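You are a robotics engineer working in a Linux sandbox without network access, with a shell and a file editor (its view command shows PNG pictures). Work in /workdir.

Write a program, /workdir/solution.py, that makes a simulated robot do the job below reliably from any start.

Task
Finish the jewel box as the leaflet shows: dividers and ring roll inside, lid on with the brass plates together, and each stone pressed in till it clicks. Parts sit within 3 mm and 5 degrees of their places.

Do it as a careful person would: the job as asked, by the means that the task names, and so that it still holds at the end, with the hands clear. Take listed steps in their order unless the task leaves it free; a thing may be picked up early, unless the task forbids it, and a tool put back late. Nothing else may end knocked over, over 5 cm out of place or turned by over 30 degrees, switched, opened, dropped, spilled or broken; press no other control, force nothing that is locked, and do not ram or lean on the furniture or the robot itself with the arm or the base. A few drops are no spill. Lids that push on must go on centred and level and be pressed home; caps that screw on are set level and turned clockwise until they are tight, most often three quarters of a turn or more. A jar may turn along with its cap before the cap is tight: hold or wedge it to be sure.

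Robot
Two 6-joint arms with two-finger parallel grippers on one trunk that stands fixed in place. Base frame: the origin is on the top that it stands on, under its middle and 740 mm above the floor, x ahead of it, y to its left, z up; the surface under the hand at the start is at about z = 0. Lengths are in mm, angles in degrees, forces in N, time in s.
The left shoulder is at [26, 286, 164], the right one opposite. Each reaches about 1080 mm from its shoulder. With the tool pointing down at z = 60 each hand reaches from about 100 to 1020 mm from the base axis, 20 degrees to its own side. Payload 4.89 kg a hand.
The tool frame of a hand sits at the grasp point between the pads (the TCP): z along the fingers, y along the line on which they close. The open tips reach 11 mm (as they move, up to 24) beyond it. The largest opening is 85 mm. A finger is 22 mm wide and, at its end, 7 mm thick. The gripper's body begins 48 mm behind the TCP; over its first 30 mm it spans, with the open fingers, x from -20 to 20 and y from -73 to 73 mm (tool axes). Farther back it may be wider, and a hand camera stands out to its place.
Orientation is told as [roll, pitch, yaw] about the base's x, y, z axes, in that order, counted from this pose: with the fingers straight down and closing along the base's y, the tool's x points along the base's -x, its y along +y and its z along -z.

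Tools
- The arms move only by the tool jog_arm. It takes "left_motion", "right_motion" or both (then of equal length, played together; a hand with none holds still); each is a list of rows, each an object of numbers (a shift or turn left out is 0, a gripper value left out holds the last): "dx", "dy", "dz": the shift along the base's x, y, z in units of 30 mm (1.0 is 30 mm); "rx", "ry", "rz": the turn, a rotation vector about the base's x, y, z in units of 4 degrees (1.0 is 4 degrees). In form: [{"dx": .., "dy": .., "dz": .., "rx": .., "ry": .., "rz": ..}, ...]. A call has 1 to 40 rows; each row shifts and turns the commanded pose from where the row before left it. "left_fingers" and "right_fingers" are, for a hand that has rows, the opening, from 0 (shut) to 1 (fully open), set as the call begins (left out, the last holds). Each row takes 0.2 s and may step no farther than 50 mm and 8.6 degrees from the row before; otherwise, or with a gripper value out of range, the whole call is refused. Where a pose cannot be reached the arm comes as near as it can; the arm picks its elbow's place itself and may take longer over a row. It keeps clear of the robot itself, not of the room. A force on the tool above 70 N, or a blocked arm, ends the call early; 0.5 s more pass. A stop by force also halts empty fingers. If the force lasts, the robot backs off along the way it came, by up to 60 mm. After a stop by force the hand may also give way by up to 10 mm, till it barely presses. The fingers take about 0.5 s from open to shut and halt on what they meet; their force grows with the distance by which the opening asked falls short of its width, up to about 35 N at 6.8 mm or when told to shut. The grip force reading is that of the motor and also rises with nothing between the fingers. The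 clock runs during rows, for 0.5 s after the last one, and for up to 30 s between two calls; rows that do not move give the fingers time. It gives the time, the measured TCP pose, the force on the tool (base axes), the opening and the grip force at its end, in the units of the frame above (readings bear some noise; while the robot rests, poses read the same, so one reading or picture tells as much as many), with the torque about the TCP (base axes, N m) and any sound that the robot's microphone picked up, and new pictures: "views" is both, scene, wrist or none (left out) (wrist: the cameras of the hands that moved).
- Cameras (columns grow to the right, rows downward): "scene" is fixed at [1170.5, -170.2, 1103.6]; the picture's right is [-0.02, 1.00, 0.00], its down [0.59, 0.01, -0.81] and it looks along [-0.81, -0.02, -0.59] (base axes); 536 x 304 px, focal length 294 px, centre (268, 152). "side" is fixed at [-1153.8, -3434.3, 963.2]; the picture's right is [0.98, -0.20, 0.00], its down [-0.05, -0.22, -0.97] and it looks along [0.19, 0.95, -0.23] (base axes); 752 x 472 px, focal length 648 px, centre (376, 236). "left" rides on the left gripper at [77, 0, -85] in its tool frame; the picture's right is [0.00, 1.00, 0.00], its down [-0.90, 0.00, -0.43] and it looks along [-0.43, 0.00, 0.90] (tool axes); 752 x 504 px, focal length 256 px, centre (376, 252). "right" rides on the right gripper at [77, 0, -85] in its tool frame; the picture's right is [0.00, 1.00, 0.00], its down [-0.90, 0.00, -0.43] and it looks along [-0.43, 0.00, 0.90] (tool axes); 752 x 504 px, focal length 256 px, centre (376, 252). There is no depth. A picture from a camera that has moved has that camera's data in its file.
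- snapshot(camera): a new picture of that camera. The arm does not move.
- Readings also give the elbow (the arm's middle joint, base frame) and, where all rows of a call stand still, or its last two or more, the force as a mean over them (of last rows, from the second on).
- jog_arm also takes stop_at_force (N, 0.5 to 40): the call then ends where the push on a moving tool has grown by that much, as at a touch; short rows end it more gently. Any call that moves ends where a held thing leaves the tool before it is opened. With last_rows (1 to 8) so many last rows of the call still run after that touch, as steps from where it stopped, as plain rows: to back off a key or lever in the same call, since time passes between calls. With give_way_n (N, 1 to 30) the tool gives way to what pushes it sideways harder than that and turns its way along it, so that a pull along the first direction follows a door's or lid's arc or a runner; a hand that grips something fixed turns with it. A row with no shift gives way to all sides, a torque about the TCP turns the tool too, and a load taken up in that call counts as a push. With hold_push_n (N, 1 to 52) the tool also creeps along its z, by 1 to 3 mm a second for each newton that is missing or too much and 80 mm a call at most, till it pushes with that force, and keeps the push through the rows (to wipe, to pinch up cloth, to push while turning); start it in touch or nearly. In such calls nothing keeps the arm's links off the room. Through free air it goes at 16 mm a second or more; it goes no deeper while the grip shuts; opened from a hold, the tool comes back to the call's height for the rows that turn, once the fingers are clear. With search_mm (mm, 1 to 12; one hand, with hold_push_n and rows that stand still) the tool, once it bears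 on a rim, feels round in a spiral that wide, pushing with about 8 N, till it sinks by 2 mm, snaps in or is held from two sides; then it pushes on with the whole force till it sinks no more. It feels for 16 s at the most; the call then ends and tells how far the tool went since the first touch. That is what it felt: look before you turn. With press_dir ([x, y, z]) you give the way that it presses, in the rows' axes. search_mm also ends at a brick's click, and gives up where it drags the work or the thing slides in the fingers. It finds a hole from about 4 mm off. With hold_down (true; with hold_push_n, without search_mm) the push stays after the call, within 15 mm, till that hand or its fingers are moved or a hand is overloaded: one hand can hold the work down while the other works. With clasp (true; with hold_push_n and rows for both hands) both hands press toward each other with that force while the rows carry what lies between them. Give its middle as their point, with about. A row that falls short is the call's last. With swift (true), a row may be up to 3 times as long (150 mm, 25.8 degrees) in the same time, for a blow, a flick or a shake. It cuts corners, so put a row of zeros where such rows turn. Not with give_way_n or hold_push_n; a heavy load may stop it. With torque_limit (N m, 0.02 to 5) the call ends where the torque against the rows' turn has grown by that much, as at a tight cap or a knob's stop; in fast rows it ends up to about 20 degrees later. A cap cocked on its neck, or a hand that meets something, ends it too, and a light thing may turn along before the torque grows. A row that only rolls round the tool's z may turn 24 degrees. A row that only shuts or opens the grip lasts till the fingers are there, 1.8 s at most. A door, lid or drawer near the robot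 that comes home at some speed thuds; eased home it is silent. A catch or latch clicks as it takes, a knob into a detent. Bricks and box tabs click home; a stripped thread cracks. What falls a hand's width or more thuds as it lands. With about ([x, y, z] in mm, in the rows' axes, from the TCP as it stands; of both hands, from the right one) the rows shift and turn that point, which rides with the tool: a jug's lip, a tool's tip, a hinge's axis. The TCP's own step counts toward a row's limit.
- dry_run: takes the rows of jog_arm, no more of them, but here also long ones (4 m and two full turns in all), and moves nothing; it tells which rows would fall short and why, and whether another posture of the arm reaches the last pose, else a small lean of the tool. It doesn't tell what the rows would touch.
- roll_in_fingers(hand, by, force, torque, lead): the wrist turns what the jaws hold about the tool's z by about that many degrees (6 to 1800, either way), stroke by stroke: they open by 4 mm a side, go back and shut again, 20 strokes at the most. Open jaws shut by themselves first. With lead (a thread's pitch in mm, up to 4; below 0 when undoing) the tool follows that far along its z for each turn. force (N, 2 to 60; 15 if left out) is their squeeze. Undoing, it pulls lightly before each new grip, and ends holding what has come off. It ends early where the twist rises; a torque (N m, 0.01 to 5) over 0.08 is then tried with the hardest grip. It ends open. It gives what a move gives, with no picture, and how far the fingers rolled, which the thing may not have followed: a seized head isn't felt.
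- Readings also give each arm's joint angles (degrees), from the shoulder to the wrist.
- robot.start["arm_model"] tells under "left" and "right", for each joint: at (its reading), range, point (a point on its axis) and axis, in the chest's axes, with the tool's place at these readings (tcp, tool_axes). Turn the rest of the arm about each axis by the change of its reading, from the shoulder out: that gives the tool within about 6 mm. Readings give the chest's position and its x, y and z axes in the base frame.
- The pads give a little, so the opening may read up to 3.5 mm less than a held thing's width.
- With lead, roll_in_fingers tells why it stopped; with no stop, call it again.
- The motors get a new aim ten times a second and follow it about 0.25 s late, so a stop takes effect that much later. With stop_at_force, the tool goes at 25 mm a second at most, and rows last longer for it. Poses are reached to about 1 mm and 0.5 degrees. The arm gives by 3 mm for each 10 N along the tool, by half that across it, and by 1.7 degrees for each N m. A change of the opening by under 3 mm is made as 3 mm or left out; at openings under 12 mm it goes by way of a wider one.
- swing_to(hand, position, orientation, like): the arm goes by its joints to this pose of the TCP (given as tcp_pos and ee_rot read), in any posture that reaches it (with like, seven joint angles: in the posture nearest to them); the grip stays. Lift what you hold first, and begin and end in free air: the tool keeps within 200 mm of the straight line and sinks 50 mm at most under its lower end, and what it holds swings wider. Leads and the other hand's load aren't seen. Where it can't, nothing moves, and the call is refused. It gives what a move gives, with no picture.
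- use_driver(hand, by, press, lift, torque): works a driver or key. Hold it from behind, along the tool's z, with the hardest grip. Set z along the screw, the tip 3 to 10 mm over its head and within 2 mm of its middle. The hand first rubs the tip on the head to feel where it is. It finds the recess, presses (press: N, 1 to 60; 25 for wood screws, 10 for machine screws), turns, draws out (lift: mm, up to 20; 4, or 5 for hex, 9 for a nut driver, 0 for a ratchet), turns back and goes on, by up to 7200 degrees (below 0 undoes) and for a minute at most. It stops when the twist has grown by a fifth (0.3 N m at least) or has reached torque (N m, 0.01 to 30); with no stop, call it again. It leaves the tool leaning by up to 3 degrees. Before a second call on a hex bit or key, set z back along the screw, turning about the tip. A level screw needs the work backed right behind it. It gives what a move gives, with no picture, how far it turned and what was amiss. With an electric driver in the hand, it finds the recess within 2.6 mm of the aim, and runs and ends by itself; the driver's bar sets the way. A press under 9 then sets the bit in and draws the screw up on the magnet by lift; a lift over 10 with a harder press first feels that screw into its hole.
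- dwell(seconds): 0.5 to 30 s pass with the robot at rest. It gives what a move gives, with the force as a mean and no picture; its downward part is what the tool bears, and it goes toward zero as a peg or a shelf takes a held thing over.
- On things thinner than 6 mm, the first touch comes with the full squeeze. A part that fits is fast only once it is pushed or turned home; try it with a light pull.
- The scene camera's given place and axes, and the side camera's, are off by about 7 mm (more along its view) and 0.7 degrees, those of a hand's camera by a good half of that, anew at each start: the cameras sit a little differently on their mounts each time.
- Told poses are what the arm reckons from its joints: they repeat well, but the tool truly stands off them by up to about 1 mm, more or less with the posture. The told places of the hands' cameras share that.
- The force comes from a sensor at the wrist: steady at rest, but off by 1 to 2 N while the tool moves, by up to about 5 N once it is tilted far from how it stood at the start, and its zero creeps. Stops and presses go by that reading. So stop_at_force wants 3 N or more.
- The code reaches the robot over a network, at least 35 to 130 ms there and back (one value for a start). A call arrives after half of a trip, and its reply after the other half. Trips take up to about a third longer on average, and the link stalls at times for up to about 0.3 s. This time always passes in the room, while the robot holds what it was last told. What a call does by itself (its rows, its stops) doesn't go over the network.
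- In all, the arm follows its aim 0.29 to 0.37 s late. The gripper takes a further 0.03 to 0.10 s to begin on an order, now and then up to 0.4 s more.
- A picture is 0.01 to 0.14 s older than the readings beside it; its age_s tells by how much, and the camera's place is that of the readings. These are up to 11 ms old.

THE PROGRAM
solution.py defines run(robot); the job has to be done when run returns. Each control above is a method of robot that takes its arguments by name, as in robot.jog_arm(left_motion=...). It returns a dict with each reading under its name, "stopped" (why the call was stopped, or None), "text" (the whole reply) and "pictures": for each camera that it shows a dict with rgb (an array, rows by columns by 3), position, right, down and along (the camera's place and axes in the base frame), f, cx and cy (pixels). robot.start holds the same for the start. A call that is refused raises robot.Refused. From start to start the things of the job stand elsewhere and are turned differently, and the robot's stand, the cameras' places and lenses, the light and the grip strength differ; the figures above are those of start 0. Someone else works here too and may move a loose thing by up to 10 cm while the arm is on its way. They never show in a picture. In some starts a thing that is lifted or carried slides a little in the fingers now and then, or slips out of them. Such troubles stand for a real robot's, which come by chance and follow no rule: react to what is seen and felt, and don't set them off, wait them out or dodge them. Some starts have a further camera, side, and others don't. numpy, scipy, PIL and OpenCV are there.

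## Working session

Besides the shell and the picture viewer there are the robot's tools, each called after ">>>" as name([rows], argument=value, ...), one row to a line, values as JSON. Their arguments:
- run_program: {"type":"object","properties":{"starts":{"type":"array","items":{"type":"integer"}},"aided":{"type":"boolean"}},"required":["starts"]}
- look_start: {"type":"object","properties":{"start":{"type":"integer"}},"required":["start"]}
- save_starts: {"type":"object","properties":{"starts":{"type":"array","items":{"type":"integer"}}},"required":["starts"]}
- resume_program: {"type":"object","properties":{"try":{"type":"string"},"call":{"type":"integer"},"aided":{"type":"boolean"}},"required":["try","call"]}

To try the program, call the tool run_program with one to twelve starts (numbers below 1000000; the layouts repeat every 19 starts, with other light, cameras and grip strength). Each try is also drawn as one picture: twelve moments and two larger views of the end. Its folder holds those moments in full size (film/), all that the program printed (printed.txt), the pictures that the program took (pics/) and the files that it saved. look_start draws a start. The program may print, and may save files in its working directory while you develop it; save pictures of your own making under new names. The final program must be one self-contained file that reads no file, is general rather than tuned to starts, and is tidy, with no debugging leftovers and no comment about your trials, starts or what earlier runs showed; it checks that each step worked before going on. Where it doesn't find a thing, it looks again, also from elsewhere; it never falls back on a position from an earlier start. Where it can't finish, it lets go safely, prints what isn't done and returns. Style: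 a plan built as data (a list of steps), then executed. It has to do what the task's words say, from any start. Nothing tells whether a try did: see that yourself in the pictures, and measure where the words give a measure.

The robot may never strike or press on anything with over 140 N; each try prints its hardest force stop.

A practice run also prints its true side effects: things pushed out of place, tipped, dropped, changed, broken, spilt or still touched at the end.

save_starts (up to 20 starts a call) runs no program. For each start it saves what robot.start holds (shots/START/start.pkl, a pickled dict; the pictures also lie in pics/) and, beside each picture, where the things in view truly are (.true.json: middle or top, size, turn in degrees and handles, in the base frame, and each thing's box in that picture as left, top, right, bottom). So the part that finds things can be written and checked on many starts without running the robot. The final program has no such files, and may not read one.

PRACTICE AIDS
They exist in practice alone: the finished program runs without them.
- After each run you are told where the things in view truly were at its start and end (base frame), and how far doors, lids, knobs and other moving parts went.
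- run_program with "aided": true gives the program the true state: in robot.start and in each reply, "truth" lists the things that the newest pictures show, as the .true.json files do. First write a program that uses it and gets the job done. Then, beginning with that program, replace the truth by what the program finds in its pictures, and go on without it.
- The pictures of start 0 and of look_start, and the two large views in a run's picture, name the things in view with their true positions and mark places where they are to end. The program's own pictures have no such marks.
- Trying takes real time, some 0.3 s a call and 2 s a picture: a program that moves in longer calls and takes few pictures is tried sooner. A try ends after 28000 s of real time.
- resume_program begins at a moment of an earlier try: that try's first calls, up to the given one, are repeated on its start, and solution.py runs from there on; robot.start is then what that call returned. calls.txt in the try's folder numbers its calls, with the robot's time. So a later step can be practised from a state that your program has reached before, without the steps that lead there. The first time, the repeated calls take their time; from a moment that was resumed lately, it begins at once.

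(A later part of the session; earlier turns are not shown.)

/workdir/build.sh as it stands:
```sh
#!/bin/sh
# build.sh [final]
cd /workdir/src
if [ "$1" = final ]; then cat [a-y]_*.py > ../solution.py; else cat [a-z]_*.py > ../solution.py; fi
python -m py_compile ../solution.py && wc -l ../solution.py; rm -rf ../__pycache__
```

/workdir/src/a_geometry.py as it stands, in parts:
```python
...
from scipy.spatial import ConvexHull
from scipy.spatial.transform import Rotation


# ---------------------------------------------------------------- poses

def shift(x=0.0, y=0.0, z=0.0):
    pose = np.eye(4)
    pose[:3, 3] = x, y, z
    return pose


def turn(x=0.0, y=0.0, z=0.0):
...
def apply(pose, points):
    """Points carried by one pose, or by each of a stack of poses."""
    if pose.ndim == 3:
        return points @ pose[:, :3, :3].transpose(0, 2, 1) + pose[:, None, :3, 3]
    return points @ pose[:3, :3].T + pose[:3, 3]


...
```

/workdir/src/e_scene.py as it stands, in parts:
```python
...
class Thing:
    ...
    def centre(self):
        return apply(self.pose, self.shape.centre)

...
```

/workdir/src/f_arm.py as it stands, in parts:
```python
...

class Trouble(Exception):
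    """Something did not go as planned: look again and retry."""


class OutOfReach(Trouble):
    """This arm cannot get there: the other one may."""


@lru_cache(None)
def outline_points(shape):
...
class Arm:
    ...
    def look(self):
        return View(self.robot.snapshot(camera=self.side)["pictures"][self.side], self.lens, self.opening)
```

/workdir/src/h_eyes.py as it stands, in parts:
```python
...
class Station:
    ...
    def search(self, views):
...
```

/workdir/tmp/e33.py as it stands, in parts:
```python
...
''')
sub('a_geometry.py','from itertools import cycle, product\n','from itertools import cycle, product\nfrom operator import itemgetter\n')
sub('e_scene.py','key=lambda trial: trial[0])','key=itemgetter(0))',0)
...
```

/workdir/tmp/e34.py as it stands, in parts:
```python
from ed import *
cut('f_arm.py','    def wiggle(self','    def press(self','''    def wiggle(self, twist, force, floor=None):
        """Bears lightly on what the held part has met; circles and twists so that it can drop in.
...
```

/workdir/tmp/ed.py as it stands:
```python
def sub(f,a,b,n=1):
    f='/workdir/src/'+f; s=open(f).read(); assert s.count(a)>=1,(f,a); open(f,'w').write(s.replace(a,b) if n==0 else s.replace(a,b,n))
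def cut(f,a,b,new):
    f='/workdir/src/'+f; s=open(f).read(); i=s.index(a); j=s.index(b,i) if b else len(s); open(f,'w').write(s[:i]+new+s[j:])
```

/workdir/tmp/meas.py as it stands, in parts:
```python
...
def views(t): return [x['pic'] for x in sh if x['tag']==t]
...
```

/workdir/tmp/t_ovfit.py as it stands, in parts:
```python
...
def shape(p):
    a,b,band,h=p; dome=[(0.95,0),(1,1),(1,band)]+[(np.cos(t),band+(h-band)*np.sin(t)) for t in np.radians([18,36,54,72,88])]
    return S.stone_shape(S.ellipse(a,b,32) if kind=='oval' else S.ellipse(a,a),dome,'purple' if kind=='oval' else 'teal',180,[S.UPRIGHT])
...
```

```bash
cd /workdir; cat src/d_fit.py src/e_scene.py
```

```text
# ---------------------------------------------------------------- fitting shapes to pictures

def stands_out(stuff, colours):
    """How surely pixels of the box's lining or of the rack show a part of like stuff (-1 to 1)."""
    brightness, redness, blueness = colours.T
    if STUFFS[stuff] == "velvet":       # the lining lies in the shade, the roll less so
        return np.clip((brightness - SHADE) / 0.15, -1, 1)
    lit, pink = np.clip((brightness + 0.8) / 0.3, 0, 1), redness + blueness / 2
    usual = np.percentile(pink[lit > 0.5], 65) if (lit > 0.5).any() else 0
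    return lit * np.clip((usual - 0.024 - pink) / 0.012, -1, 1)     # the rack is pinker than a divider


class Evidence:
    """How well the colours in some views speak for a shape here or there, among known bodies.

    Lenient evidence takes any colour for the shape's but that of what it might lie on.
    """

    def __init__(self, shape, views, others, lenient=False):
        self.shape, self.views, self.others, self.maps = shape, views, others, []
        ground = [stuff for stuff in map(STUFFS.index, ("table", "board")) if stuff not in shape.stuffs]
        holders = [body for body in others if body[0] in (SHAPES["box"], SHAPES["rack"])]
        for view in views:
            depth, behind = view.drawn(others)
            gains = {}
            for stuff in shape.stuffs:
                gain = view.vote([stuff])
                explained = (behind == stuff) | (behind == STUFFS.index("paper"))
                gains[stuff] = np.where(explained, np.minimum(gain, 0), gain)
                if STUFFS[stuff] in ("velvet", "pine") and (behind == stuff).any():
                    holder = (behind == stuff) & (view.drawn(holders)[0] <= depth)
                    gains[stuff][holder] = np.minimum(gain[holder], stands_out(stuff, view.colours[holder]))
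            if lenient:
                gains = dict.fromkeys(gains, -view.vote(ground))
            self.maps.append((view, depth, gains))

    @staticmethod
    def _in_sight(view, depth, x, y, z):
        """Columns, rows and distances of points in the camera's frame, and whether they show."""
        distance, scale = np.sqrt(x * x + y * y + z * z), view.focus / np.maximum(z, 1)
        column, row = x * scale + float(view.middle[0]), y * scale + float(view.middle[1])
        return column, row, distance, distance < cv2.remap(depth, column, row, cv2.INTER_NEAREST) + 6

    def at(self, points):
        """For a 2-D array of points, how surely the views show the shape's colours there."""
        total, count = 0, 0.5
        for view, depth, gains in self.maps:
            local = apply(inv(view.camera()), points).astype(np.float32)
            column, row, _, seen = self._in_sight(view, depth, *local.transpose(2, 0, 1))
            best = np.maximum.reduce(list(gains.values()))
            total = total + seen * cv2.remap(best, column, row, cv2.INTER_LINEAR)
            count = count + seen
        return total / count

    def rate(self, poses):
        """For each pose: the area that agrees less the area that does not, the area seen, and all."""
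        skin, normals, stuffs = self.shape.skin
        score = area = whole = 0
        for view, depth, gains in self.maps:
            local = (inv(view.camera()) @ poses)[:, :3].transpose(1, 0, 2).astype(np.float32)
            column, row, distance, seen = self._in_sight(
                view, depth, *(local[..., :3] @ np.float32(skin.T) + local[..., 3:]))
            eye = inv(poses)[:, :3] @ np.r_[view.eye, 1]
            facing = np.maximum(eye @ normals.T - (skin * normals).sum(1), 0) / distance ** 3
            facing *= self.shape.unhidden[((eye - self.shape.centre) @ DIRECTIONS.T).argmax(1)]
            whole, facing = whole + facing.sum(1) / len(self.maps), facing * seen
            area = area + facing.sum(1)
            for stuff, gain in gains.items():
                score = score + (facing * cv2.remap(gain, column, row, cv2.INTER_LINEAR)) @ (stuffs == stuff)
        return score, area, whole

    def agreement(self, pose, only=None):
        """Like rate, but for one pose and pixel by pixel: agreeing less other pixels, and all."""
        score = area = 0
        for view, depth, gains in self.maps:
            if only not in (None, view):
                continue
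            corners = view.project(apply(pose, self.shape.points))
            step = 1 + int(self.shape.radius / 45)
            low, high = np.clip([corners.min(0) // step * step, corners.max(0)], 0, view.size - 1)
            pixels = np.mgrid[int(low[0]):int(high[0]):step, int(low[1]):int(high[1]):step]
            column, row = pixels.reshape(2, -1)
            own, stuffs, _, _ = cast([(self.shape, pose)], view.eye, view.rays(np.c_[column, row]))
            seen = own < depth[row, column] + 6
            area += seen.sum() * step ** 2
            score += sum(gain[row, column] @ (seen & (stuffs == stuff))
                         for stuff, gain in gains.items()) * step ** 2
        return score, area

    def likeness(self, pose):
        """One mark for both the edges and the colours at a pose: over 0.3 is fair, 1 very good."""
        support, length = edge_support(self.shape, pose, self.views, self.others)
        colour, area = self.agreement(pose)
        return support / max(length, 1) + 0.5 * colour / max(area, 1)

    def climb(self, pose, spread, rounds=6):
        """The best pose near this one, by sampling ever closer around the best."""
        chance, spread = np.random.default_rng(0), np.array(spread, float)
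        middle = np.zeros(6)
        for _ in range(rounds):
            changes = np.vstack([middle, middle + spread * chance.normal(size=(79, 6))])
            poses = np.array([nudged(pose, change, self.shape.centre) for change in changes])
            score = self.rate(poses)[0]
            best = np.argsort(-score)[:8]
            middle, spread = changes[best].mean(0), 0.3 * spread + 0.7 * changes[best].std(0)
        return poses[best[0]], score[best[0]]


CREASE = 0.91      # faces whose normals agree less than this show an edge between them
Edges = namedtuple("Edges", "view points pixels across length before after")


def expected_edges(view, shape, pose, others, outline_only=False):
    """The shape's edges that the view should show, with the stuff on either side."""
    point, along, one, two = shape.edges.transpose(1, 0, 2)
    way = apply(inv(pose), view.eye) - point
    sees_one, sees_two = (one * way).sum(1) > 0, (two * way).sum(1) > 0
    sharp = (sees_one != sees_two) | (sees_one & ((one * two).sum(1) < CREASE))
    point, along = point[sharp], along[sharp]
    world = apply(pose, point)
    pixels = view.project(world)
    step = view.project(apply(pose, point + along)) - pixels
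    across = unit(step) @ [[0, 1], [-1, 0]]
    bodies = [(shape, pose), view.hand, *others]
    offsets = np.array([0, -0.3, 0.3, -3, 3])[:, None, None]
    hits = cast(bodies, view.eye, view.rays((pixels + offsets * across).reshape(-1, 2)))
    depth, stuff, normal, number = (hit.reshape(5, len(point), *hit.shape[1:]) for hit in hits)
    depth = np.minimum(depth, 1e5)
    shows = ((stuff[1] != stuff[2]) | ((normal[1] * normal[2]).sum(1) < CREASE) |
             (abs(depth[1] - depth[2]) > 4))
    keep = (shows & view.inside(pixels, 8) & (depth[0] > norm(world - view.eye, axis=1) - 1) &
            (number[1:3] == 0).any(0) & (number != 1).all(0))
    if outline_only:
        keep &= (number[1:3] != 0).any(0)
    return Edges(view, point[keep], pixels[keep], across[keep], norm(step[keep], axis=1),
                 stuff[1, keep], stuff[2, keep])


def found_edges(edges, reach):
    """How far off each expected edge the likeliest true one lies, and how clear it is (0 to 1)."""
    view, count = edges.view, len(edges.points)
    if not count:
        return np.zeros(0), np.zeros(0)
    steps = np.arange(-np.ceil(reach) - 2, np.ceil(reach) + 2.1, 0.5)
    line = edges.pixels[:, None] + steps[:, None] * edges.across[:, None]
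    along = (edges.across @ [[0, 1], [-1, 0]])[:, None]
    colours = np.mean([sample(view.smooth, line + k * along) for k in (-1, 0, 1)], 0)
    slope = norm(colours[:, 6:-2] - colours[:, 2:-6], axis=2)
    level = colours[:, 4:-4].mean(2)
    clear = slope / (slope + 0.08 * level + 4)
    cell = np.clip(np.rint(line), 0, view.size - 1).astype(int)
    side = (view.shares[cell[..., 1], cell[..., 0], edges.before[:, None]] / 255 -
            view.shares[cell[..., 1], cell[..., 0], edges.after[:, None]] / 255)
    fitting = np.clip(side[:, :-8] - side[:, 8:], -1, 1)
    steps = steps[4:-4]
    merit = np.sqrt(slope) * clear * (1.3 + fitting) * np.exp(-0.5 * (steps / reach) ** 2)
    merit[:, 1:-1] *= (slope[:, 1:-1] >= slope[:, :-2]) & (slope[:, 1:-1] >= slope[:, 2:])
    row, peak = np.arange(count), 1 + merit[:, 1:-1].argmax(1)
    a, b, c = (slope[row, peak + k] for k in (-1, 0, 1))
    offset = steps[peak] + 0.25 * np.clip((a - c) / np.minimum(a - 2 * b + c, -1e-6), -1, 1)
    return offset, clear[row, peak] * (merit[row, peak] > 0) * (fitting[row, peak] > -0.5)


def edge_support(shape, pose, views, others):
    """The length of expected edge that is there less the length that is not, and all of it."""
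    support = total = 0
    for view in views:
        edges = expected_edges(view, shape, pose, others)
        offset, clear = found_edges(edges, 2)
        support += (np.minimum(1.3 * clear, 1) * np.exp(-0.5 * (offset / 0.7) ** 2) - 0.35) @ edges.length
        total += edges.length.sum()
    return support, total


LEVEL = (20, 20, 0.01, 0.01, 0.01, 10)     # how far a pose may be off: shifts and turns
NEARLY_LEVEL = (20, 20, 0.15, 0.05, 0.05, 10)
SLIGHT = (1, 1, 0.01, 0.01, 0.01, 0.5)
FREE = (20, 20, 10, 10, 10, 10)
LENS_PLAY = np.array([4, 4, 6, 0.5, 0.5, 0.5])


def fit(bodies, views, others, play, reaches=(4, 2.5, 1.5), frame=np.eye(4), calibrate=False):
    """The poses at which the bodies' edges best meet those in the views.

    `play` is taken along the axes of `frame`.  With `calibrate` the views' lens is fitted too.
    Edges are sought within each of `reaches` (pixels) in turn, from afar only the outline.
    """
    axes, lens = frame[:3, :3], views[0].lens
    scale = np.r_[np.tile(play, len(bodies)), LENS_PLAY if calibrate else []]
    state = np.r_[np.zeros(6 * len(bodies)), lens if calibrate else []]

    def poses_of(values):
        return [nudged(pose, np.r_[axes @ change[:3], axes @ change[3:]], shape.centre)
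                for (shape, pose), change in zip(bodies, values[:6 * len(bodies)].reshape(-1, 6))]

    def misses(values):
        poses, trial = poses_of(values), values[-6:] if calibrate else None
        return np.concatenate([((edges.view.project(apply(poses[index], edges.points), trial) -
                                 edges.pixels) * edges.across).sum(1) - offset
                               for index, edges, offset, _ in seen])

    for reach in reaches:
        now = [(shape, pose) for (shape, _), pose in zip(bodies, poses_of(state))]
        seen = []
        for (index, body), view in product(enumerate(now), views):
            edges = expected_edges(view, *body, now[:index] + now[index + 1:] + others, reach > 5)
            seen.append((index, edges, *found_edges(edges, reach)))
        trust = np.concatenate([clear ** 2 * edges.length / 3 for _, edges, _, clear in seen])
        start = state
        base = misses(start)
        slopes = np.array([(misses(start + 0.01 * step) - base) / 0.01 for step in np.eye(len(state))]).T
        for width in np.geomspace(reach, reach / 4, 6):
            weight = trust / (1 + ((base + slopes @ (state - start)) / width) ** 2) ** 2
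            weighted = slopes.T * weight
            state = np.linalg.solve(weighted @ slopes + np.diag(scale ** -2),
                                    weighted @ (slopes @ start - base))
        if calibrate:
            lens[:] = state[-6:]
    return poses_of(state)


# ---------------------------------------------------------------- what lies where

class Thing:
    """A thing on the table.  Its pose is None while unknown; one that rides on a base moves with it."""

    def __init__(self, kind):
        self.kind, self.name, self.shape = kind, kind + " stone" * (kind in CUPS), SHAPES[kind]
        self.base = self.own_pose = self.last_pose = None
        self.level = None if kind in HOLDS else 0     # what it stands on, unless that may be anything
        self.missing = False                          # lost, and not yet looked for
        self.taken_from = []                          # the poses in which it has been picked up

    @property
    def pose(self):
        if self.base is None:
            return self.own_pose
        return None if self.base.pose is None else self.base.pose @ self.own_pose

    @pose.setter
    def pose(self, pose):
        self.own_pose = pose if self.base is None else inv(self.base.pose) @ pose

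    @property
    def body(self):
        return self.shape, self.pose

    @property
    def centre(self):
        return apply(self.pose, self.shape.centre)

    @property
    def root(self):
        return self if self.base is None else self.base.root

    def is_near(self, other, distance):
        known = self.pose is not None and other.pose is not None
        return known and norm(self.centre - other.centre) < distance

    def ground(self, others):
        return Terrain(others) if self.level is None else Terrain([], self.level)

    def ride_on(self, base):
        pose, self.base = self.pose, base
        self.pose = pose

    @property
    def last_seen(self):
        return apply(self.last_pose, self.shape.centre)

    def lose(self):
        if self.pose is not None:
            self.last_pose, self.missing = self.pose, True
        self.base = self.own_pose = None


class Terrain:
    """The height of whatever stands on each spot of the table."""

    ORIGIN, SIZE = np.array([-200, -750]), (1500, 1100)

    def __init__(self, bodies, level=0):
        self.height = np.full(self.SIZE, level, np.float32)
        self.widened = {0: self.height}
        for shape, pose in bodies:
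            for solid in shape.solids:
                self._add(apply(pose, solid.points), solid.planes[:, :3] @ pose[:3, :3].T)

    def _add(self, points, normals):
        corners = points[:, :2] - self.ORIGIN
        low = np.clip(np.floor(corners.min(0)), 0, self.SIZE[::-1]).astype(int)
        high = np.clip(np.ceil(corners.max(0)) + 1, 0, self.SIZE[::-1]).astype(int)
        patch = self.height[low[1]:high[1], low[0]:high[0]]
        if not patch.size:
            return
        top = np.zeros(patch.shape, np.float32)
        cv2.fillConvexPoly(top, cv2.convexHull(np.rint(corners - low).astype(np.int32)),
                           float(points[:, 2].max()))
        x, y = (np.arange(a, b) + origin for a, b, origin in zip(low, high, self.ORIGIN))
        for normal in normals[normals[:, 2] > 0.1]:
            plane = (points @ normal).max() - normal[0] * x - normal[1] * y[:, None]
            top = np.minimum(top, plane / normal[2] + 0.5)
        np.maximum(patch, top, out=patch)

    def under(self, points, margin=0):
        """The greatest height within `margin` of each point; the least, if that is negative."""
        step = 1 + abs(margin) // 6
        if margin not in self.widened:
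            coarse = cv2.dilate(self.height, np.ones((step, step)))[::step, ::step]
            disc = cv2.getStructuringElement(cv2.MORPH_ELLIPSE, (2 * (abs(margin) // step) + 1,) * 2)
            self.widened[margin] = (cv2.dilate if margin > 0 else cv2.erode)(coarse, disc)
        column, row = (((points[..., k] - self.ORIGIN[k]) / step + 0.5).astype(int) for k in (0, 1))
        heights = self.widened[margin]
        return heights.ravel()[np.ravel_multi_index((row, column), heights.shape, "clip")]

    def gap(self, points, margin=0):
        """How far the lowest of each set of points stays above what is under it."""
        return (points[..., 2] - self.under(points, margin)).min(-1)


def resting(shape, rest, yaw, spot):
    """The pose of a shape that lies in this way with its middle over a spot of a level surface."""
    pose = turn(z=yaw) @ turn(*rest) @ shift(*-shape.centre)
    return shift(spot[0], spot[1], spot[2] - apply(pose, shape.points)[:, 2].min()) @ pose


def yaws_of(shape, rest, step):
    """The turns about the vertical that make a difference to a shape lying in this way."""
    return range(0, 360 // len(shape.spins) if rest in (UPRIGHT, UPSIDE_DOWN) else 360, step)


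def mismatch(shape, pose, target):
    """The distance and the angle between two poses of a shape, its symmetry allowed for."""
    angle = min(norm(turn_of(pose @ turn(z=spin) @ inv(target))) for spin in shape.spins)
    if len(shape.spins) > 4:
        angle = tilt_of(inv(target) @ pose)
    return norm(apply(pose, shape.centre) - apply(target, shape.centre)), angle


Trial = namedtuple("Trial", "merit play pose")


class Scene:
    """All things, and the ways to find them in views."""

    def __init__(self, things):
        self.things = things
        self.mirages = []      # kinds and places at which a closer look showed nothing

    def riders(self, thing):
        return [other for other in self.things if other.root is thing and other is not thing]

    def doubt(self, thing):
        """Gives up a thing's place, and distrusts that place from now on."""
        if thing.pose is not None:
            self.mirages.append((thing.kind, thing.centre))
        thing.lose()

    def bodies(self, *left_out):
        """All that is known.  The leaflet stands at the table's far edge, and so tells where that is."""
        known = [thing for thing in self.things if thing.pose is not None and thing not in left_out]
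        return ([thing.body for thing in known] +
                [(BEYOND, shift(thing.pose[0, 3] + 100)) for thing in known if thing.kind == "leaflet"])

    def casing(self, thing):
        """The terrain of box, lid and tray, in or on which only a dropped part can lie."""
        return Terrain([other.body for other in self.things if other.kind in ("box", "lid", "tray") and
                        other is not thing and other.pose is not None])

    def spots(self, thing, evidence, terrain, near, reach):
        """Places on top of the terrain where the views show the thing's colours."""
        shape = thing.shape
        low, high = WORKTOP if near is None else np.clip(near[:2] + [[-reach], [reach]], *WORKTOP)
        ground = np.dstack(np.meshgrid(np.arange(low[0], high[0], 3), np.arange(low[1], high[1], 3), [0]))
        possible = True if thing.taken_from else self.casing(thing).under(ground) == 0
        width, spots = np.sort(shape.size)[1], []
        for margin in (0, 12):
            ground[..., 2] = terrain.under(ground, margin)
            likely = np.maximum(evidence.at(ground + [0, 0, shape.size.min() * 0.6]), 0) * possible
            likely = cv2.GaussianBlur(likely, (0, 0), width / 12 + 0.5)
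            for _ in range(int(6 + shape.radius / 4)):
                row, column = np.unravel_index(likely.argmax(), likely.shape)
                spot = ground[row, column].copy()
                if likely[row, column] > 0.12 and all(norm(spot - other) > 5 for other in spots):
                    spots.append(spot)
                cv2.circle(likely, (int(column), int(row)), int(2 + width / 14), 0, -1)
        return spots

    def find(self, thing, views, near=None, reach=170):
        """Searches the views for a thing, roughly; tells whether it is there."""
        shape, others = thing.shape, self.bodies(thing)
        evidence, casing, trials = Evidence(shape, views, others), self.casing(thing), []
        for spot in self.spots(thing, evidence, thing.ground(others), near, reach):
            doubted = any(kind == thing.kind and norm(place - spot) < 30 for kind, place in self.mirages)
            doubted |= thing.kind == "ring roll" and casing.under(spot) > 0     # it looks like the lining
            for rest in shape.rests:
                worth = (1 if rest == UPRIGHT else 0.9) * (0.3 if doubted else 1)
                poses = np.array([resting(shape, rest, yaw, spot) for yaw in yaws_of(shape, rest, 15)])
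                score, seen, _ = evidence.rate(poses)
                promise = worth * (score + 0.3 * seen)
                trials += [(promise[k], worth, poses[k]) for k in np.argsort(-promise)[:2]]
        trials.sort(key=itemgetter(0), reverse=True)
        best, stray = (0, None), 3 + shape.radius / 7
        for _, worth, pose in trials[:6]:
            pose, score = evidence.climb(pose, (stray, stray, 0, 0, 0, 10), 8)
            best = max(best, (worth * score, pose), key=itemgetter(0))
        pose = best[1]
        if pose is None:
            return False
        score, seen, whole = (value[0] for value in evidence.rate(pose[None]))
        if seen < 0.4 * whole or score < (0.1 if thing.kind in CUPS and len(views) > 2 else 0.3) * seen:
            return False
        if thing.level is not None and thing.last_pose is not None:    # shoved, but not turned about
            if abs(wrapped(yaw_of(pose) - yaw_of(thing.last_pose))) > 90:
                pose = nudged(pose, [0, 0, 0, 0, 0, 180], shape.centre)
        thing.pose, thing.missing = pose, False
        return True

    def settle(self, thing, views):
        """Fits a roughly known thing in every way it may lie and keeps the best.

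        Gives its likeness to the views and its lead over any other way of lying.
        """
        shape, others = thing.shape, self.bodies(thing)
        evidence, terrain, trials = Evidence(shape, views, others), thing.ground(others), []
        middle, floor = thing.centre, terrain
        if thing.kind in CUPS:       # it may have sunk into a cup
            floor = Terrain([(BARE_LID if body is SHAPES["lid"] else body, at) for body, at in others])

        def likeliest(rest, levels):
            poses = np.array([resting(shape, rest, yaw, (*middle[:2], level))
                              for level in levels for yaw in yaws_of(shape, rest, 10)])
            return poses[evidence.rate(poses)[0].argmax()]

        def starts(rest):
            """Rough poses: flat on the ground and, where that is uneven, aslant at any height."""
            stray = 2 + shape.radius / 12
            for low in sorted({min(ground.under(middle), middle[2]) for ground in (terrain, floor)})[::-1]:
                pose, _ = evidence.climb(likeliest(rest, [low]), (3, 3, 0, 0, 0, 5), 4)
                yield LEVEL, pose
            if np.ptp(terrain.under(apply(pose, shape.skin[0]), 3)) > 2:
                pose = likeliest(rest, np.arange(low, terrain.under(middle, int(shape.radius)) + 1, 6))
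                for spread in ((stray, stray, stray, 12, 12, 5), (3, 3, 3, 8, 8, 3)):
                    pose, _ = evidence.climb(pose, spread, 8)
                yield FREE, pose

        def marks(pose):
            """Agreeing pixels, all pixels and edge support; each view may be a little off by itself."""
            for view in views:
                own = fit([(shape, pose)], [view], others, SLIGHT, (2.5, 1.5))[0]
                yield *evidence.agreement(own, view), edge_support(shape, own, [view], others)[0]

        def weigh(play, pose, flip, reaches=()):
            pose = pose @ shift(*shape.centre) @ turn(*flip) @ shift(*-shape.centre)
            pose = fit([(shape, pose)], views, others, play, (*reaches, 4, 2.5, 1.5))[0]
            skin = apply(pose, shape.skin[0])
            afloat = max(terrain.gap(skin, 2), -floor.gap(skin, -3), 1) - 1
            colour, area, support = np.sum(list(marks(pose)), 0)
            merit = colour + 3 * support - (0.02 * (play is FREE) + 0.06 * afloat) * max(area, 500)
            trials.append(Trial(merit, play, pose))
            trials.sort(key=lambda trial: -trial.merit)

        for rest in shape.rests:
            ends = (0, 180) if len(shape.spins) == 1 or rest not in (UPRIGHT, UPSIDE_DOWN) else (0,)
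            for (play, pose), end in product(starts(rest), ends):
                weigh(play, pose, end * turn(*rest)[2, :3])
        if trials[0].play is FREE:
            for flip in ((0, 0, 0), (180, 0, 0), (0, 180, 0)):
                weigh(FREE, trials[0].pose, flip, (10, 7, 5))
        best = trials[0]
        thing.pose = fit([(shape, best.pose)], views, others, best.play, (2.5, 1.5, 1.5))[0]
        rivals = [trial.merit for trial in trials if mismatch(shape, trial.pose, best.pose)[1] > 40]
        return evidence.likeness(thing.pose), best.merit - max(rivals, default=-np.inf)

    def follow(self, thing, view):
        """Checks a thing against a new view, and searches for it if its place is bare."""
        if not view.inside(view.project(thing.centre), 10) or thing.kind == "leaflet":
            return
        evidence = Evidence(thing.shape, [view], self.bodies(thing, *self.riders(thing)), lenient=True)
        score, seen, whole = (value[0] for value in evidence.rate(thing.pose[None]))
        if seen > 0.6 * whole and score < 0:
            self.doubt(thing)
            self.find(thing, [view], thing.last_seen)
```

```bash
cd /workdir; cat src/g_grips.py src/h_eyes.py
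```

```text
# ---------------------------------------------------------------- ways to hold a part

Grip = namedtuple("Grip", "tool width cost")      # the tool's pose in the part's frame
Move = namedtuple("Move", "cost grip opening goal final")
Hold = namedtuple("Hold", "widths tips offsets leans")

# For seating a part: the width across each direction of closing, the finger tips' height over
# the part's foot, and how far off its middle and how leaning the fingers may be.
HOLDS = {
    "short divider": Hold({0: 6}, 11, (0, 20, -20), (0, 20, -20)),
    "long divider": Hold({0: 6}, 11, (0, 15, 35, -45), (0, 20, -20)),
    "ring roll": Hold({0: 36}, 10, (0,), (0,)),
    "lid": Hold({yaw: 20 for yaw in range(0, 180, 15)}, 25.5, (0,), (0, 15, -15)),
    "oval": Hold({0: 32, 90: 22}, 4.6, (0,), (0,)),
    "round": Hold({yaw: 21 for yaw in range(0, 180, 15)}, 4.6, (0,), (0,)),
    "square": Hold({0: 19, 90: 19}, 4.6, (0,), (0,)),
}


@lru_cache(None)
def seating_grips(kind):
    hold, grips = HOLDS[kind], []
    for (yaw, width), side, offset, lean in product(hold.widths.items(), (0, 180), hold.offsets,
                                                    hold.leans):
        slant = np.radians(lean)
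        tips = shift(offset - 9 * np.tan(slant), 0, hold.tips + 11 * abs(np.sin(slant)))
        tool = turn(z=yaw) @ tips @ turn(y=lean) @ turn(z=side) @ DOWN @ shift(z=-tip_reach(width))
        grips.append(Grip(tool, width, abs(offset) / 2 + abs(lean) + 3 * (width - min(hold.widths.values()))))
    return grips


@lru_cache(None)
def dense_points(shape):
    return np.vstack([solid.skin(max(0.7, shape.radius / 40))[0] for solid in shape.solids])


def shifting_grips(shape, pose, goal, terrain):
    """Grips by which a part can be taken as it lies and be set down as in the goal."""
    cloud, ups, grips = dense_points(shape), np.array([pose[2, :3], goal[2, :3]]), []
    lowest = (cloud @ ups.T).min(0) + (1.5, -2.5 if tilt_of(goal) < 1 else 0.5)
    closings = [turn(z=yaw) for yaw in range(0, 360, 15 if len(shape.spins) > 4 else 90)]
    steepest, least, offsets = 61, 0.25, (0, 1.5, -1.5, 3, -3, 6, -6)
    if shape.radius > 40:
        closings += [turn(x=90), turn(x=-90)]
        steepest, least, offsets = 76, 0.08, (0, 6, -6, 15, -15, 25, -25, 33, -33)
    for closing in closings:
        across = cloud @ closing[:3, 1]
        width = np.ptp(across)
        if width > 81 or (abs(ups @ closing[:3, 1]) > (0.75, 0.1)).any():
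            continue
        faces = cloud[across > across.max() - 0.8], cloud[across < across.min() + 0.8]
        tips = np.array(list(product((-11, 11), span(width / 2 + 9), [0])))
        hand = outline_points(hand_shape(round(min(width + 8, 85))))
        fingers = hand[hand[:, 2] > -20] - [0, 0, tip_reach(width)]
        for lean in range(0, 360, 15):
            frame = shift(*shape.centre) @ closing @ turn(y=lean) @ DOWN
            downs = -ups @ frame[:3, 2]
            tilts = np.degrees(np.arccos(np.clip(downs, -1, 1)))
            if tilts.max() > steepest:
                continue
            pads, best = [apply(inv(frame), face) for face in faces], (least, None)
            for offset in offsets:
                heights = (apply(frame @ shift(offset), tips) @ ups.T).min(0) - lowest
                depths = min(12, *heights / downs) - np.arange(0, 24, 1.5)
                trials = apply(pose @ frame @ shift(offset), fingers + np.outer(depths, [0, 0, 1])[:, None])
                depth = max(depths[terrain.gap(trials, 1) > 0.3], default=-np.inf)
                covered = min(((abs(pad[:, 0] - offset) < 11) & (pad[:, 2] < depth)).mean() for pad in pads)
                covered = min(1, covered * max(1, np.ptp(pads[0][:, 0]) / 22)) - abs(offset) / 200
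                if covered > best[0]:
                    best = covered, frame @ shift(offset, 0, depth - tip_reach(width))
            if best[1] is not None:
                grips.append(Grip(best[1], width, 60 * (1 - best[0]) + (tilts ** 2).sum() / 200 + width / 4))
    return grips


def strain(arm, tools, opening, terrain):
    """The cost of these tool poses: endless where they cannot be taken, high where it is tight."""
    posture = arm.posture(tools)
    points = apply(tools, outline_points(hand_shape(round(opening))))
    cost = np.maximum(260 - posture.radius, 0) / 2 + np.maximum(abs(posture.spin) - 60, 0) / 12
    for margin, price in ((1, np.inf), (4, 25), (9, 10), (16, 4)):
        cost = cost + np.where(terrain.gap(points, margin) < 0, price, 0)
    fine = (posture.fine & arm.posture(tools @ shift(z=-60)).fine &
            (arm.links_gap(posture, terrain) > 5))
    return np.where(fine, cost, np.inf)


def pick_options(arm, pose, grips, terrain):
    """(cost, grip, opening) for the grips by which the arm can take a part, cheapest first."""
    options = []
    for width in {round(grip.width) for grip in grips}:
        some = [grip for grip in grips if round(grip.width) == width]
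        tools = np.array([pose @ grip.tool for grip in some])
        wide, narrow = min(width + 18, 85), min(width + 8, 85)
        costs = strain(arm, tools, wide, terrain), strain(arm, tools, narrow, terrain) + 20
        options += [(min(a, b) + grip.cost, grip, wide if a <= b else narrow)
                    for a, b, grip in zip(*costs, some) if min(a, b) < np.inf]
    return sorted(options, key=itemgetter(0))


def release_pose(kind, tool, width, terrain):
    """Where the tool lets go: at the seat, or just above it if the fingers do not fit beside it."""
    if kind != "ring roll":
        return tool
    fingers = apply(tool, outline_points(hand_shape(round(width + 8))))
    return shift(z=2 - terrain.gap(fingers, 2)) @ tool


def seating_moves(arm, part, seat, terrain):
    """Moves that take the part straight to its seat."""
    moves = []
    for (cost, grip, opening), spin in product(pick_options(arm, part.pose, seating_grips(part.kind),
                                                            terrain), part.shape.spins):
        moves.append(Move(cost, grip, opening, seat @ turn(z=spin), True))
    costs = np.full(len(moves), np.inf)
    for width in {move.grip.width for move in moves}:
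        some = [k for k, move in enumerate(moves) if move.grip.width == width]
        tools = np.array([release_pose(part.kind, moves[k].goal @ moves[k].grip.tool, width, terrain)
                          for k in some])
        picks = np.array([part.pose @ moves[k].grip.tool for k in some])
        costs[some] = (strain(arm, tools, width + 8, terrain) +
                       abs(arm.posture(tools).spin - arm.posture(picks).spin) / 20)
    return [move._replace(cost=move.cost + cost) for move, cost in zip(moves, costs) if cost < np.inf]


def free_spots(part, arms, terrain):
    """Bare places near the part that both arms reach, the best first."""
    spots = np.array(list(product(range(130, 560, 15), range(-330, 340, 15), [0])), float)
    reach = int(part.shape.radius)
    crowding = sum(terrain.under(spots, reach + margin) > 0 for margin in (8, 25, 45, 65))
    cost = norm(spots - part.centre, axis=1) + np.choose(crowding, [0, 100, 300, 900, np.inf])
    cost += 4 * np.maximum(220 - norm(spots, axis=1), 0)
    for arm in arms:
        cost += 8 * np.maximum(300 - norm(spots - arm.base, axis=1), 0)
    chosen = []
    while len(chosen) < 6 and cost.min() < np.inf:
        chosen.append(spots[cost.argmin()])
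        cost[norm(spots - chosen[-1], axis=1) < 60] = np.inf
    return chosen


def ways_to_lie(shape, spots):
    """For each way of lying, the best first: a cost, and the poses on all spots."""
    for rank, rest in enumerate(shape.rests if spots else ()):
        poses = np.array([resting(shape, rest, yaw, spot) for spot in spots for yaw in range(0, 360, 30)])
        spins = shape.spins[::1 + len(shape.spins) // 12] if rest not in (UPRIGHT, UPSIDE_DOWN) else [0]
        yield 200 + 150 * rank, [poses @ turn(z=spin) for spin in spins]


def put_options(arm, tools, width, spin, terrain):
    """(cost, tool pose) for those of these poses at which the arm can let go, cheapest first."""
    drop = np.maximum(0.5 - apply(tools, hand_shape(round(width)).points)[..., 2].min(1), 0)
    tools = tools + drop[:, None, None] * (shift(z=1) - shift())
    costs = (strain(arm, tools, min(width + 10, 85), terrain) + np.where(drop < 4.5, 3 * drop, np.inf) +
             abs(arm.posture(tools).spin - spin) / 20 + np.linspace(0, 30, len(tools)))
    return [(costs[k], tools[k]) for k in np.argsort(costs) if costs[k] < np.inf]


def shifting_moves(arm, part, goals, terrain):
    """Moves that set the part down in one of these poses, which all have the same side up."""
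    grips = (seating_grips("lid") if part.kind == "lid" else
             shifting_grips(part.shape, part.pose, goals[0], terrain))
    moves = []
    for cost, grip, opening in pick_options(arm, part.pose, grips, terrain)[:30]:
        spin = arm.posture((part.pose @ grip.tool)[None]).spin
        moves += [Move(cost + more, grip, opening, tool @ inv(grip.tool), False)
                  for more, tool in put_options(arm, goals @ grip.tool, grip.width, spin, terrain)[:3]]
    return moves


def moves_for(arm, part, seat, spots, terrain):
    """The arm's moves that bring a part to its seat, and then those to a better place; the best first."""
    if tilt_of(part.pose) < 6:
        yield from sorted(seating_moves(arm, part, seat, terrain), key=lambda move: move.cost)[:40]
    for detour, variants in ways_to_lie(part.shape, spots):
        moves = [move._replace(cost=move.cost + detour)
                 for goals in variants for move in shifting_moves(arm, part, goals, terrain)]
        yield from sorted(moves, key=lambda move: move.cost)[:90]


# ---------------------------------------------------------------- moving about and looking

MAST = Shape([tower(ellipse(48, 48), [(1, 0), (1, 55)], "black"), block((-150, 45), 20, (0, 900), "black")])
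ARM_FOOT = Shape([tower(ellipse(76, 76), [(1, 0), (1, 100)], "black"),
                  tower(ellipse(62, 62), [(1, 0), (1, 235)], "black")])
NEXT_PLACE = Shape([block((170, 800), (-740, -620), (0, 270), "black"),     # someone else's work
                    block((460, 800), (-620, -480), (0, 270), "black")])
SURVEY = [(440, 250, 0), (440, -200, 0), (280, -230, 12), (270, 90, 12)]   # TCP x, y and pitch
VARIATIONS = [(0, 0, 0, -20), (30, -60, -20, 30), (-40, -150, -60, -45), (-20, 70, -60, 5)]   # x, y, z, yaw
SLOTS = 26


class Station:
    """The two arms, of which one works at a time, and what their cameras have seen."""

    def __init__(self, robot):
        self.arms = [Arm(robot, "left"), Arm(robot, "right")]
        self.fixtures = [(MAST, shift()), (NEXT_PLACE, shift()),
                         *[(ARM_FOOT, shift(*arm.base)) for arm in self.arms]]
        kinds = ["box", "leaflet", "lid", "tray", "bead", "board", "rack", "long divider",
                 "short divider", "ring roll"] + [kind for kind, cups in CUPS.items() for _ in cups]
        self.scene = Scene([Thing(kind) for kind in kinds])
        self.variations = cycle(VARIATIONS)

    def thing(self, kind):
        return next(thing for thing in self.scene.things if thing.kind == kind)

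    def terrain(self, *left_out):
        return Terrain(self.scene.bodies(self.arm.load, *left_out) + self.fixtures)

    def way_to(self, goal, fingers=None, terrain=None):
        arm = self.arm
        load = None
        if arm.load:      # it may have swung in the fingers
            load = np.vstack([apply(turn(y=swing) @ arm.hold, outline_points(arm.load.shape)[::2])
                              for swing in (-12, 0, 12)])
        path = arm.route(goal, terrain or self.terrain(), opening=fingers, load=load)
        return path if path is not None and arm.reaches(path) else None

    def starts(self):
        """Yields twice: with the hand where it is, and after it has drawn back over the open table."""
        yield
        self.arm.swing(-25 * self.arm.sign)
        yield

    def travel(self, *goals):
        """Goes to the first of these tool poses to which there is a way, and gives that pose."""
        terrain = self.terrain()
        for _ in self.starts():
            for goal in goals:
                path = self.way_to(goal, terrain=terrain)
                if path is not None:
                    self.arm.follow(path)
                    return goal
        raise OutOfReach("there is no clear way for the hand")

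    def park(self, arm):
        if not arm.parked:
            arm.swing(140 * arm.sign)
            arm.parked = True

    def use(self, arm):
        """Parks the other arm behind the robot and brings this one out."""
        self.park(next(other for other in self.arms if other is not arm))
        self.arm = arm
        if arm.parked:
            arm.swing(-25 * arm.sign)
            arm.parked = False

    def look(self):
        """Takes a picture and follows up anything that is no longer where it was."""
        view = self.arm.look()
        for thing in self.scene.things if self.arm.calibrated else ():
            if thing.pose is not None and thing.base is None and thing is not self.arm.load:
                self.scene.follow(thing, view)
        return view

    def lookouts(self, thing, slant, earlier, facing, terrain):
        """Tool poses from which the camera sees a thing or its last place at this slant, the best first."""
        arm, lost = self.arm, thing.pose is None
        target, radius = (thing.last_seen * [1, 1, 0], 330) if lost else (thing.centre, thing.shape.radius)
        others = self.scene.bodies(thing, thing.base) + self.fixtures
        pitch, yaws = min(0, 25.4 + (12 if radius < 25 else -6) - slant), np.arange(0, 360, 15)
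        sights = np.array([(turn(z=yaw) @ turn(y=-slant))[:3, 2] for yaw in yaws])
        faults = 400.0 * (cast(others, target + [0, 0, 4], sights)[0] < 250)
        for view in earlier:
            faults += 900 * np.maximum(sights @ unit(view.eye - target) - 0.7, 0)
        if facing is not None:
            faults += 900 * (1 - abs(np.cos(np.radians(yaws - facing))))
        distances = np.array([170, 215, 280]) + radius / 3
        tools = np.array([shift(*target + distance * sight) @ turn(z=yaw) @ turn(y=pitch) @ DOWN @
                          shift(*-MOUNT[:3, 3])
                          for yaw, sight in zip(yaws, sights) for distance in distances])
        spins = arm.posture(np.array([arm.pose, *tools])).spin
        costs = (strain(arm, shift(z=-18) @ tools, 85, terrain) + np.add.outer(faults, distances).ravel() +
                 abs(spins[1:] - spins[0]) / 3 + norm((tools - arm.pose)[:, :3, 3], axis=1) / 5)
        return [tools[k] for k in np.argsort(costs)[:16] if costs[k] < np.inf]

    def look_at(self, thing, slant, earlier=(), facing=None):
        """A close view of a thing from a new side, if possible at this slant from the vertical."""
        terrain, fingers = self.terrain(), None if self.arm.load else 85
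        for _ in self.starts():
            for angle in (slant, 34, 56):
                for tool in self.lookouts(thing, angle, earlier, facing, terrain):
                    path = self.way_to(tool, fingers, terrain)
                    if path is not None:
                        self.arm.follow(path, fingers=fingers)
                        return self.look()
        raise OutOfReach(f"the {thing.name} cannot be looked at")

    def look_for(self, thing):
        """Searches round the place where a thing has gone missing."""
        views, thing.missing = [], False
        while thing.pose is None and len(views) < 3:
            views.append(self.look_at(thing, 20 * bool(views), views))
            self.scene.find(thing, views, thing.last_seen, 130 + 60 * len(views))

    def survey(self):
        """Looks over the whole table, each time from other places, and finds whatever is not known."""
        arm, views = self.arm, []
        ahead, aside, up, yaw = next(self.variations)
        self.use(arm)
        arm.go(placed(arm.pose, [*arm.pose[:2, 3], HIGH]), fingers=85)
        for x, y, pitch in SURVEY:
            tool = (shift(x + ahead, (y + aside) * arm.sign, HIGH + up) @ turn(z=yaw * arm.sign) @
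                    turn(y=pitch) @ DOWN)
            path = self.way_to(tool)
            if path is not None:
                arm.follow(path)
                views.append(self.look())
        self.search(views)
        if not arm.calibrated and self.thing("box").pose is not None:
            self.calibrate(views)
            for thing in self.scene.things:
                if thing.base in (None, self.thing("rack")) and thing.kind != "box":
                    thing.base = thing.own_pose = None
            self.search(views)

    def search(self, views):
        box = self.thing("box")
        for thing in self.scene.things:
            if thing.pose is not None or thing.base is not None:
                continue
            if thing.kind == "leaflet" and box.pose is not None:
                self.scene.find(thing, views, box.centre, 520)
            elif not (thing.kind.endswith("divider") and self.find_in_rack(thing, views)):
                if self.scene.find(thing, views) and thing.kind in ("box", "lid", "rack", "board"):
                    if thing.level is None or thing.last_pose is None:
                        self.scene.settle(thing, views)

    def find_in_rack(self, divider, views, least=0.18):
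        """Tries the divider in either slot of the rack; tells whether it stands there."""
        rack, shape = self.thing("rack"), divider.shape
        if rack.pose is None:
            return False
        others = self.scene.bodies(divider)
        taken = [thing.own_pose[1, 3] for thing in self.scene.riders(rack)]
        evidence = Evidence(shape, views, others)

        def merit(pose):
            return 3 * edge_support(shape, pose, views, others)[0] + evidence.agreement(pose)[0]

        def fitted(lean):
            pose = upright @ shift(z=4) @ turn(x=lean) @ shift(z=-4)
            return fit([(shape, pose)], views, others, (5, 0.5, 0.5, 1, 0.3, 0.5), (3, 2, 1.5), rack.pose)[0]

        upright = max((rack.pose @ shift(x, y, 4) for x in range(-12, 13, 3) for y in span(SLOTS)
                       if all(y * other < 0 for other in taken)), key=merit)
        pose = fitted(0)
        if evidence.likeness(pose) < 0.6:
            pose = max([pose, *map(fitted, (6, -6, 12, -12))],
                       key=lambda pose: evidence.likeness(pose) - tilt_of(pose) / 100)
        if evidence.likeness(pose) < least:
            return False
        divider.base = rack
        divider.pose = pose
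        return True

    def stands_in_rack(self, part, views):
        """Finds the rack's dividers anew in close views; tells whether this part is one of them."""
        rack, rough = self.thing("rack"), part.pose
        if not (part.kind.endswith("divider") and part.is_near(rack, 60)):
            return False
        self.refit(rack, views)
        dividers = [thing for thing in self.scene.things if thing.base is rack or thing is part]
        for divider in dividers:
            divider.lose()
        for divider in dividers:
            self.find_in_rack(divider, views, 0.35 if divider is part else 0.18)
        if part.pose is None:
            part.pose = rough
        return part.base is rack

    @staticmethod
    def find_notch(divider, view):
        """Tells whether the notch shows, dark over the slot's edge; that decides which end is which."""
        face = 3 * np.sign(apply(inv(divider.pose), view.eye)[1])
        patches = np.array([list(product((x - 2, x, x + 2), [face], (10, 11.5))) for x in span(-CROSSING)])
        here, opposite = sample(view.colours, view.project(apply(divider.pose, patches)))[..., 0].mean(1)
        if opposite < here:
            divider.pose = divider.pose @ turn(z=180)
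        return abs(here - opposite) > 0.3

    def calibrate(self, views=()):
        """Learns how the camera sits on the hand by looking at the box from several sides."""
        box, close = self.thing("box"), []
        for slant, side in ((32, 90), (8, 0), (32, 90), (25, 0)):
            close.append(self.look_at(box, slant, close, yaw_of(box.pose) + side))
        views, things = close + list(views), [box] if box.base is None else [box.base, box]
        for reaches in ((22, 15, 10, 7, 5), (9, 6, 4, 2.5, 1.5)):
            if box.pose is None:
                raise Trouble("the box is not where it was")
            poses = fit([thing.body for thing in things], views, self.scene.bodies(*things), LEVEL,
                        reaches, calibrate=True)
            things[0].pose = poses[0]
        if box.base is None and not self.scene.riders(box):
            self.scene.settle(box, views)
        self.arm.calibrated = True

    def refit(self, thing, views, play=NEARLY_LEVEL):
        """Fits a known thing closely; gives the share of its edges that are there."""
        others = self.scene.bodies(thing)
        pose = fit([thing.body], views, others, play, (5, 3, 1.5))[0]
        support, total = edge_support(thing.shape, pose, views, others)
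        thing.pose = pose
        return support / max(total, 1) + 0.35

    def track(self, thing, view):
        """Fits a thing in a close view, also if it has been moved; tells whether it is there."""
        def trial(pose):
            thing.pose = pose
            return self.refit(thing, [view]), thing.pose

        if thing.pose is None:
            return False
        quality, pose = trial(thing.pose)
        if quality < 0.7:       # its edges may have been mixed up with each other
            thing.lose()
            starts = [pose, thing.pose] if self.scene.find(thing, [view], thing.last_seen) else [pose]
            shifts = [shift(), *(shift(x, y) for x, y in ellipse(7, 7, 4))]
            best = max((trial(start @ step) for start, step in product(starts, shifts)), key=itemgetter(0))
            quality, thing.pose = trial(best[1]) if best[0] > quality + 0.03 else (quality, pose)
            thing.missing = False
        if quality < 0.45:
            self.scene.doubt(thing)
        return thing.pose is not None

    def inspect(self, part):
        """Looks at a part closely, from as many sides as it takes to tell how it lies."""
        rack, views = self.thing("rack"), []
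        for slant in (0, 48, 48, 48):
            broadside = part.base is rack or (part.kind.endswith("divider") and len(views) < 2)
            try:
                views.append(self.look_at(part, slant, views, yaw_of(part.pose) + 90 if broadside else None))
            except OutOfReach:
                if len(views) < 2:
                    raise
                break
            if len(views) == 1 and part.is_near(rack, 130):
                self.track(rack, views[0])      # it is light, and easily nudged
            if part.pose is None:
                raise Trouble(f"the {part.name} is not where it was")
            if self.stands_in_rack(part, views):
                if part.kind == "short divider" or (slant and self.find_notch(part, views[-1])):
                    break
            else:
                likeness, lead = self.scene.settle(part, views)
                if likeness < 0.15:
                    self.scene.doubt(part)
                    raise Trouble(f"the {part.name} is not where it was")
                if lead > 100 and len(views) > (part.kind != "lid"):
                    break
        return views
```

```bash
cd /workdir/tmp; cat > e35.py <<'EOF'
from ed import *
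sub('e_scene.py','''    def centre(self):
        return apply(self.pose, self.shape.centre)
''','''    def centre(self):
        if self.pose is None:
            raise Trouble(f"the {self.name} is not where it was")
        return apply(self.pose, self.shape.centre)
''')
sub('h_eyes.py','''                views.append(self.look())
        self.search(views)
''','''                views.append(self.look())
        if not views:
            raise OutOfReach("the table cannot be looked over")
        self.search(views)
''')
sub('f_arm.py','''class Trouble(Exception):
    """Something did not go as planned: look again and retry."""


class OutOfReach(Trouble):
    """This arm cannot get there: the other one may."""


''','')
sub('a_geometry.py','''from scipy.spatial.transform import Rotation

''','''from scipy.spatial.transform import Rotation


class Trouble(Exception):
    """Something did not go as planned: look again and retry."""


class OutOfReach(Trouble):
    """This arm cannot get there: the other one may."""

''')
EOF
python e35.py; cd ..; awk 'length>110' src/[a-y]_*.py; ./build.sh final; python -m pyflakes solution.py 2>&1 | head; sed -n 1,32p solution.py; grep -n "truth\|open(\|pickle" solution.py
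```

```text
2073 ../solution.py
python3.13: No module named pyflakes
"""Finishes the jewel box: dividers, ring roll, lid and six stones, in the leaflet's order.

Every thing has a small solid model that is found and fitted in the hand cameras' pictures.
PLAN lists where each part belongs.  For each step the robot looks, picks a grip that suits
both ends of the way, carries the part, seats it by touch and looks again to see that it sits.
Lengths are in mm and angles in degrees; a pose is a 4 x 4 matrix in the base frame.
"""
from collections import namedtuple
from functools import cached_property, lru_cache
from itertools import cycle, product
from operator import itemgetter

import cv2
import numpy as np
from numpy.linalg import inv, norm
from scipy.spatial import ConvexHull
from scipy.spatial.transform import Rotation


class Trouble(Exception):
    """Something did not go as planned: look again and retry."""


class OutOfReach(Trouble):
    """This arm cannot get there: the other one may."""


# ---------------------------------------------------------------- poses

def shift(x=0.0, y=0.0, z=0.0):
    pose = np.eye(4)
    pose[:3, 3] = x, y, z
```

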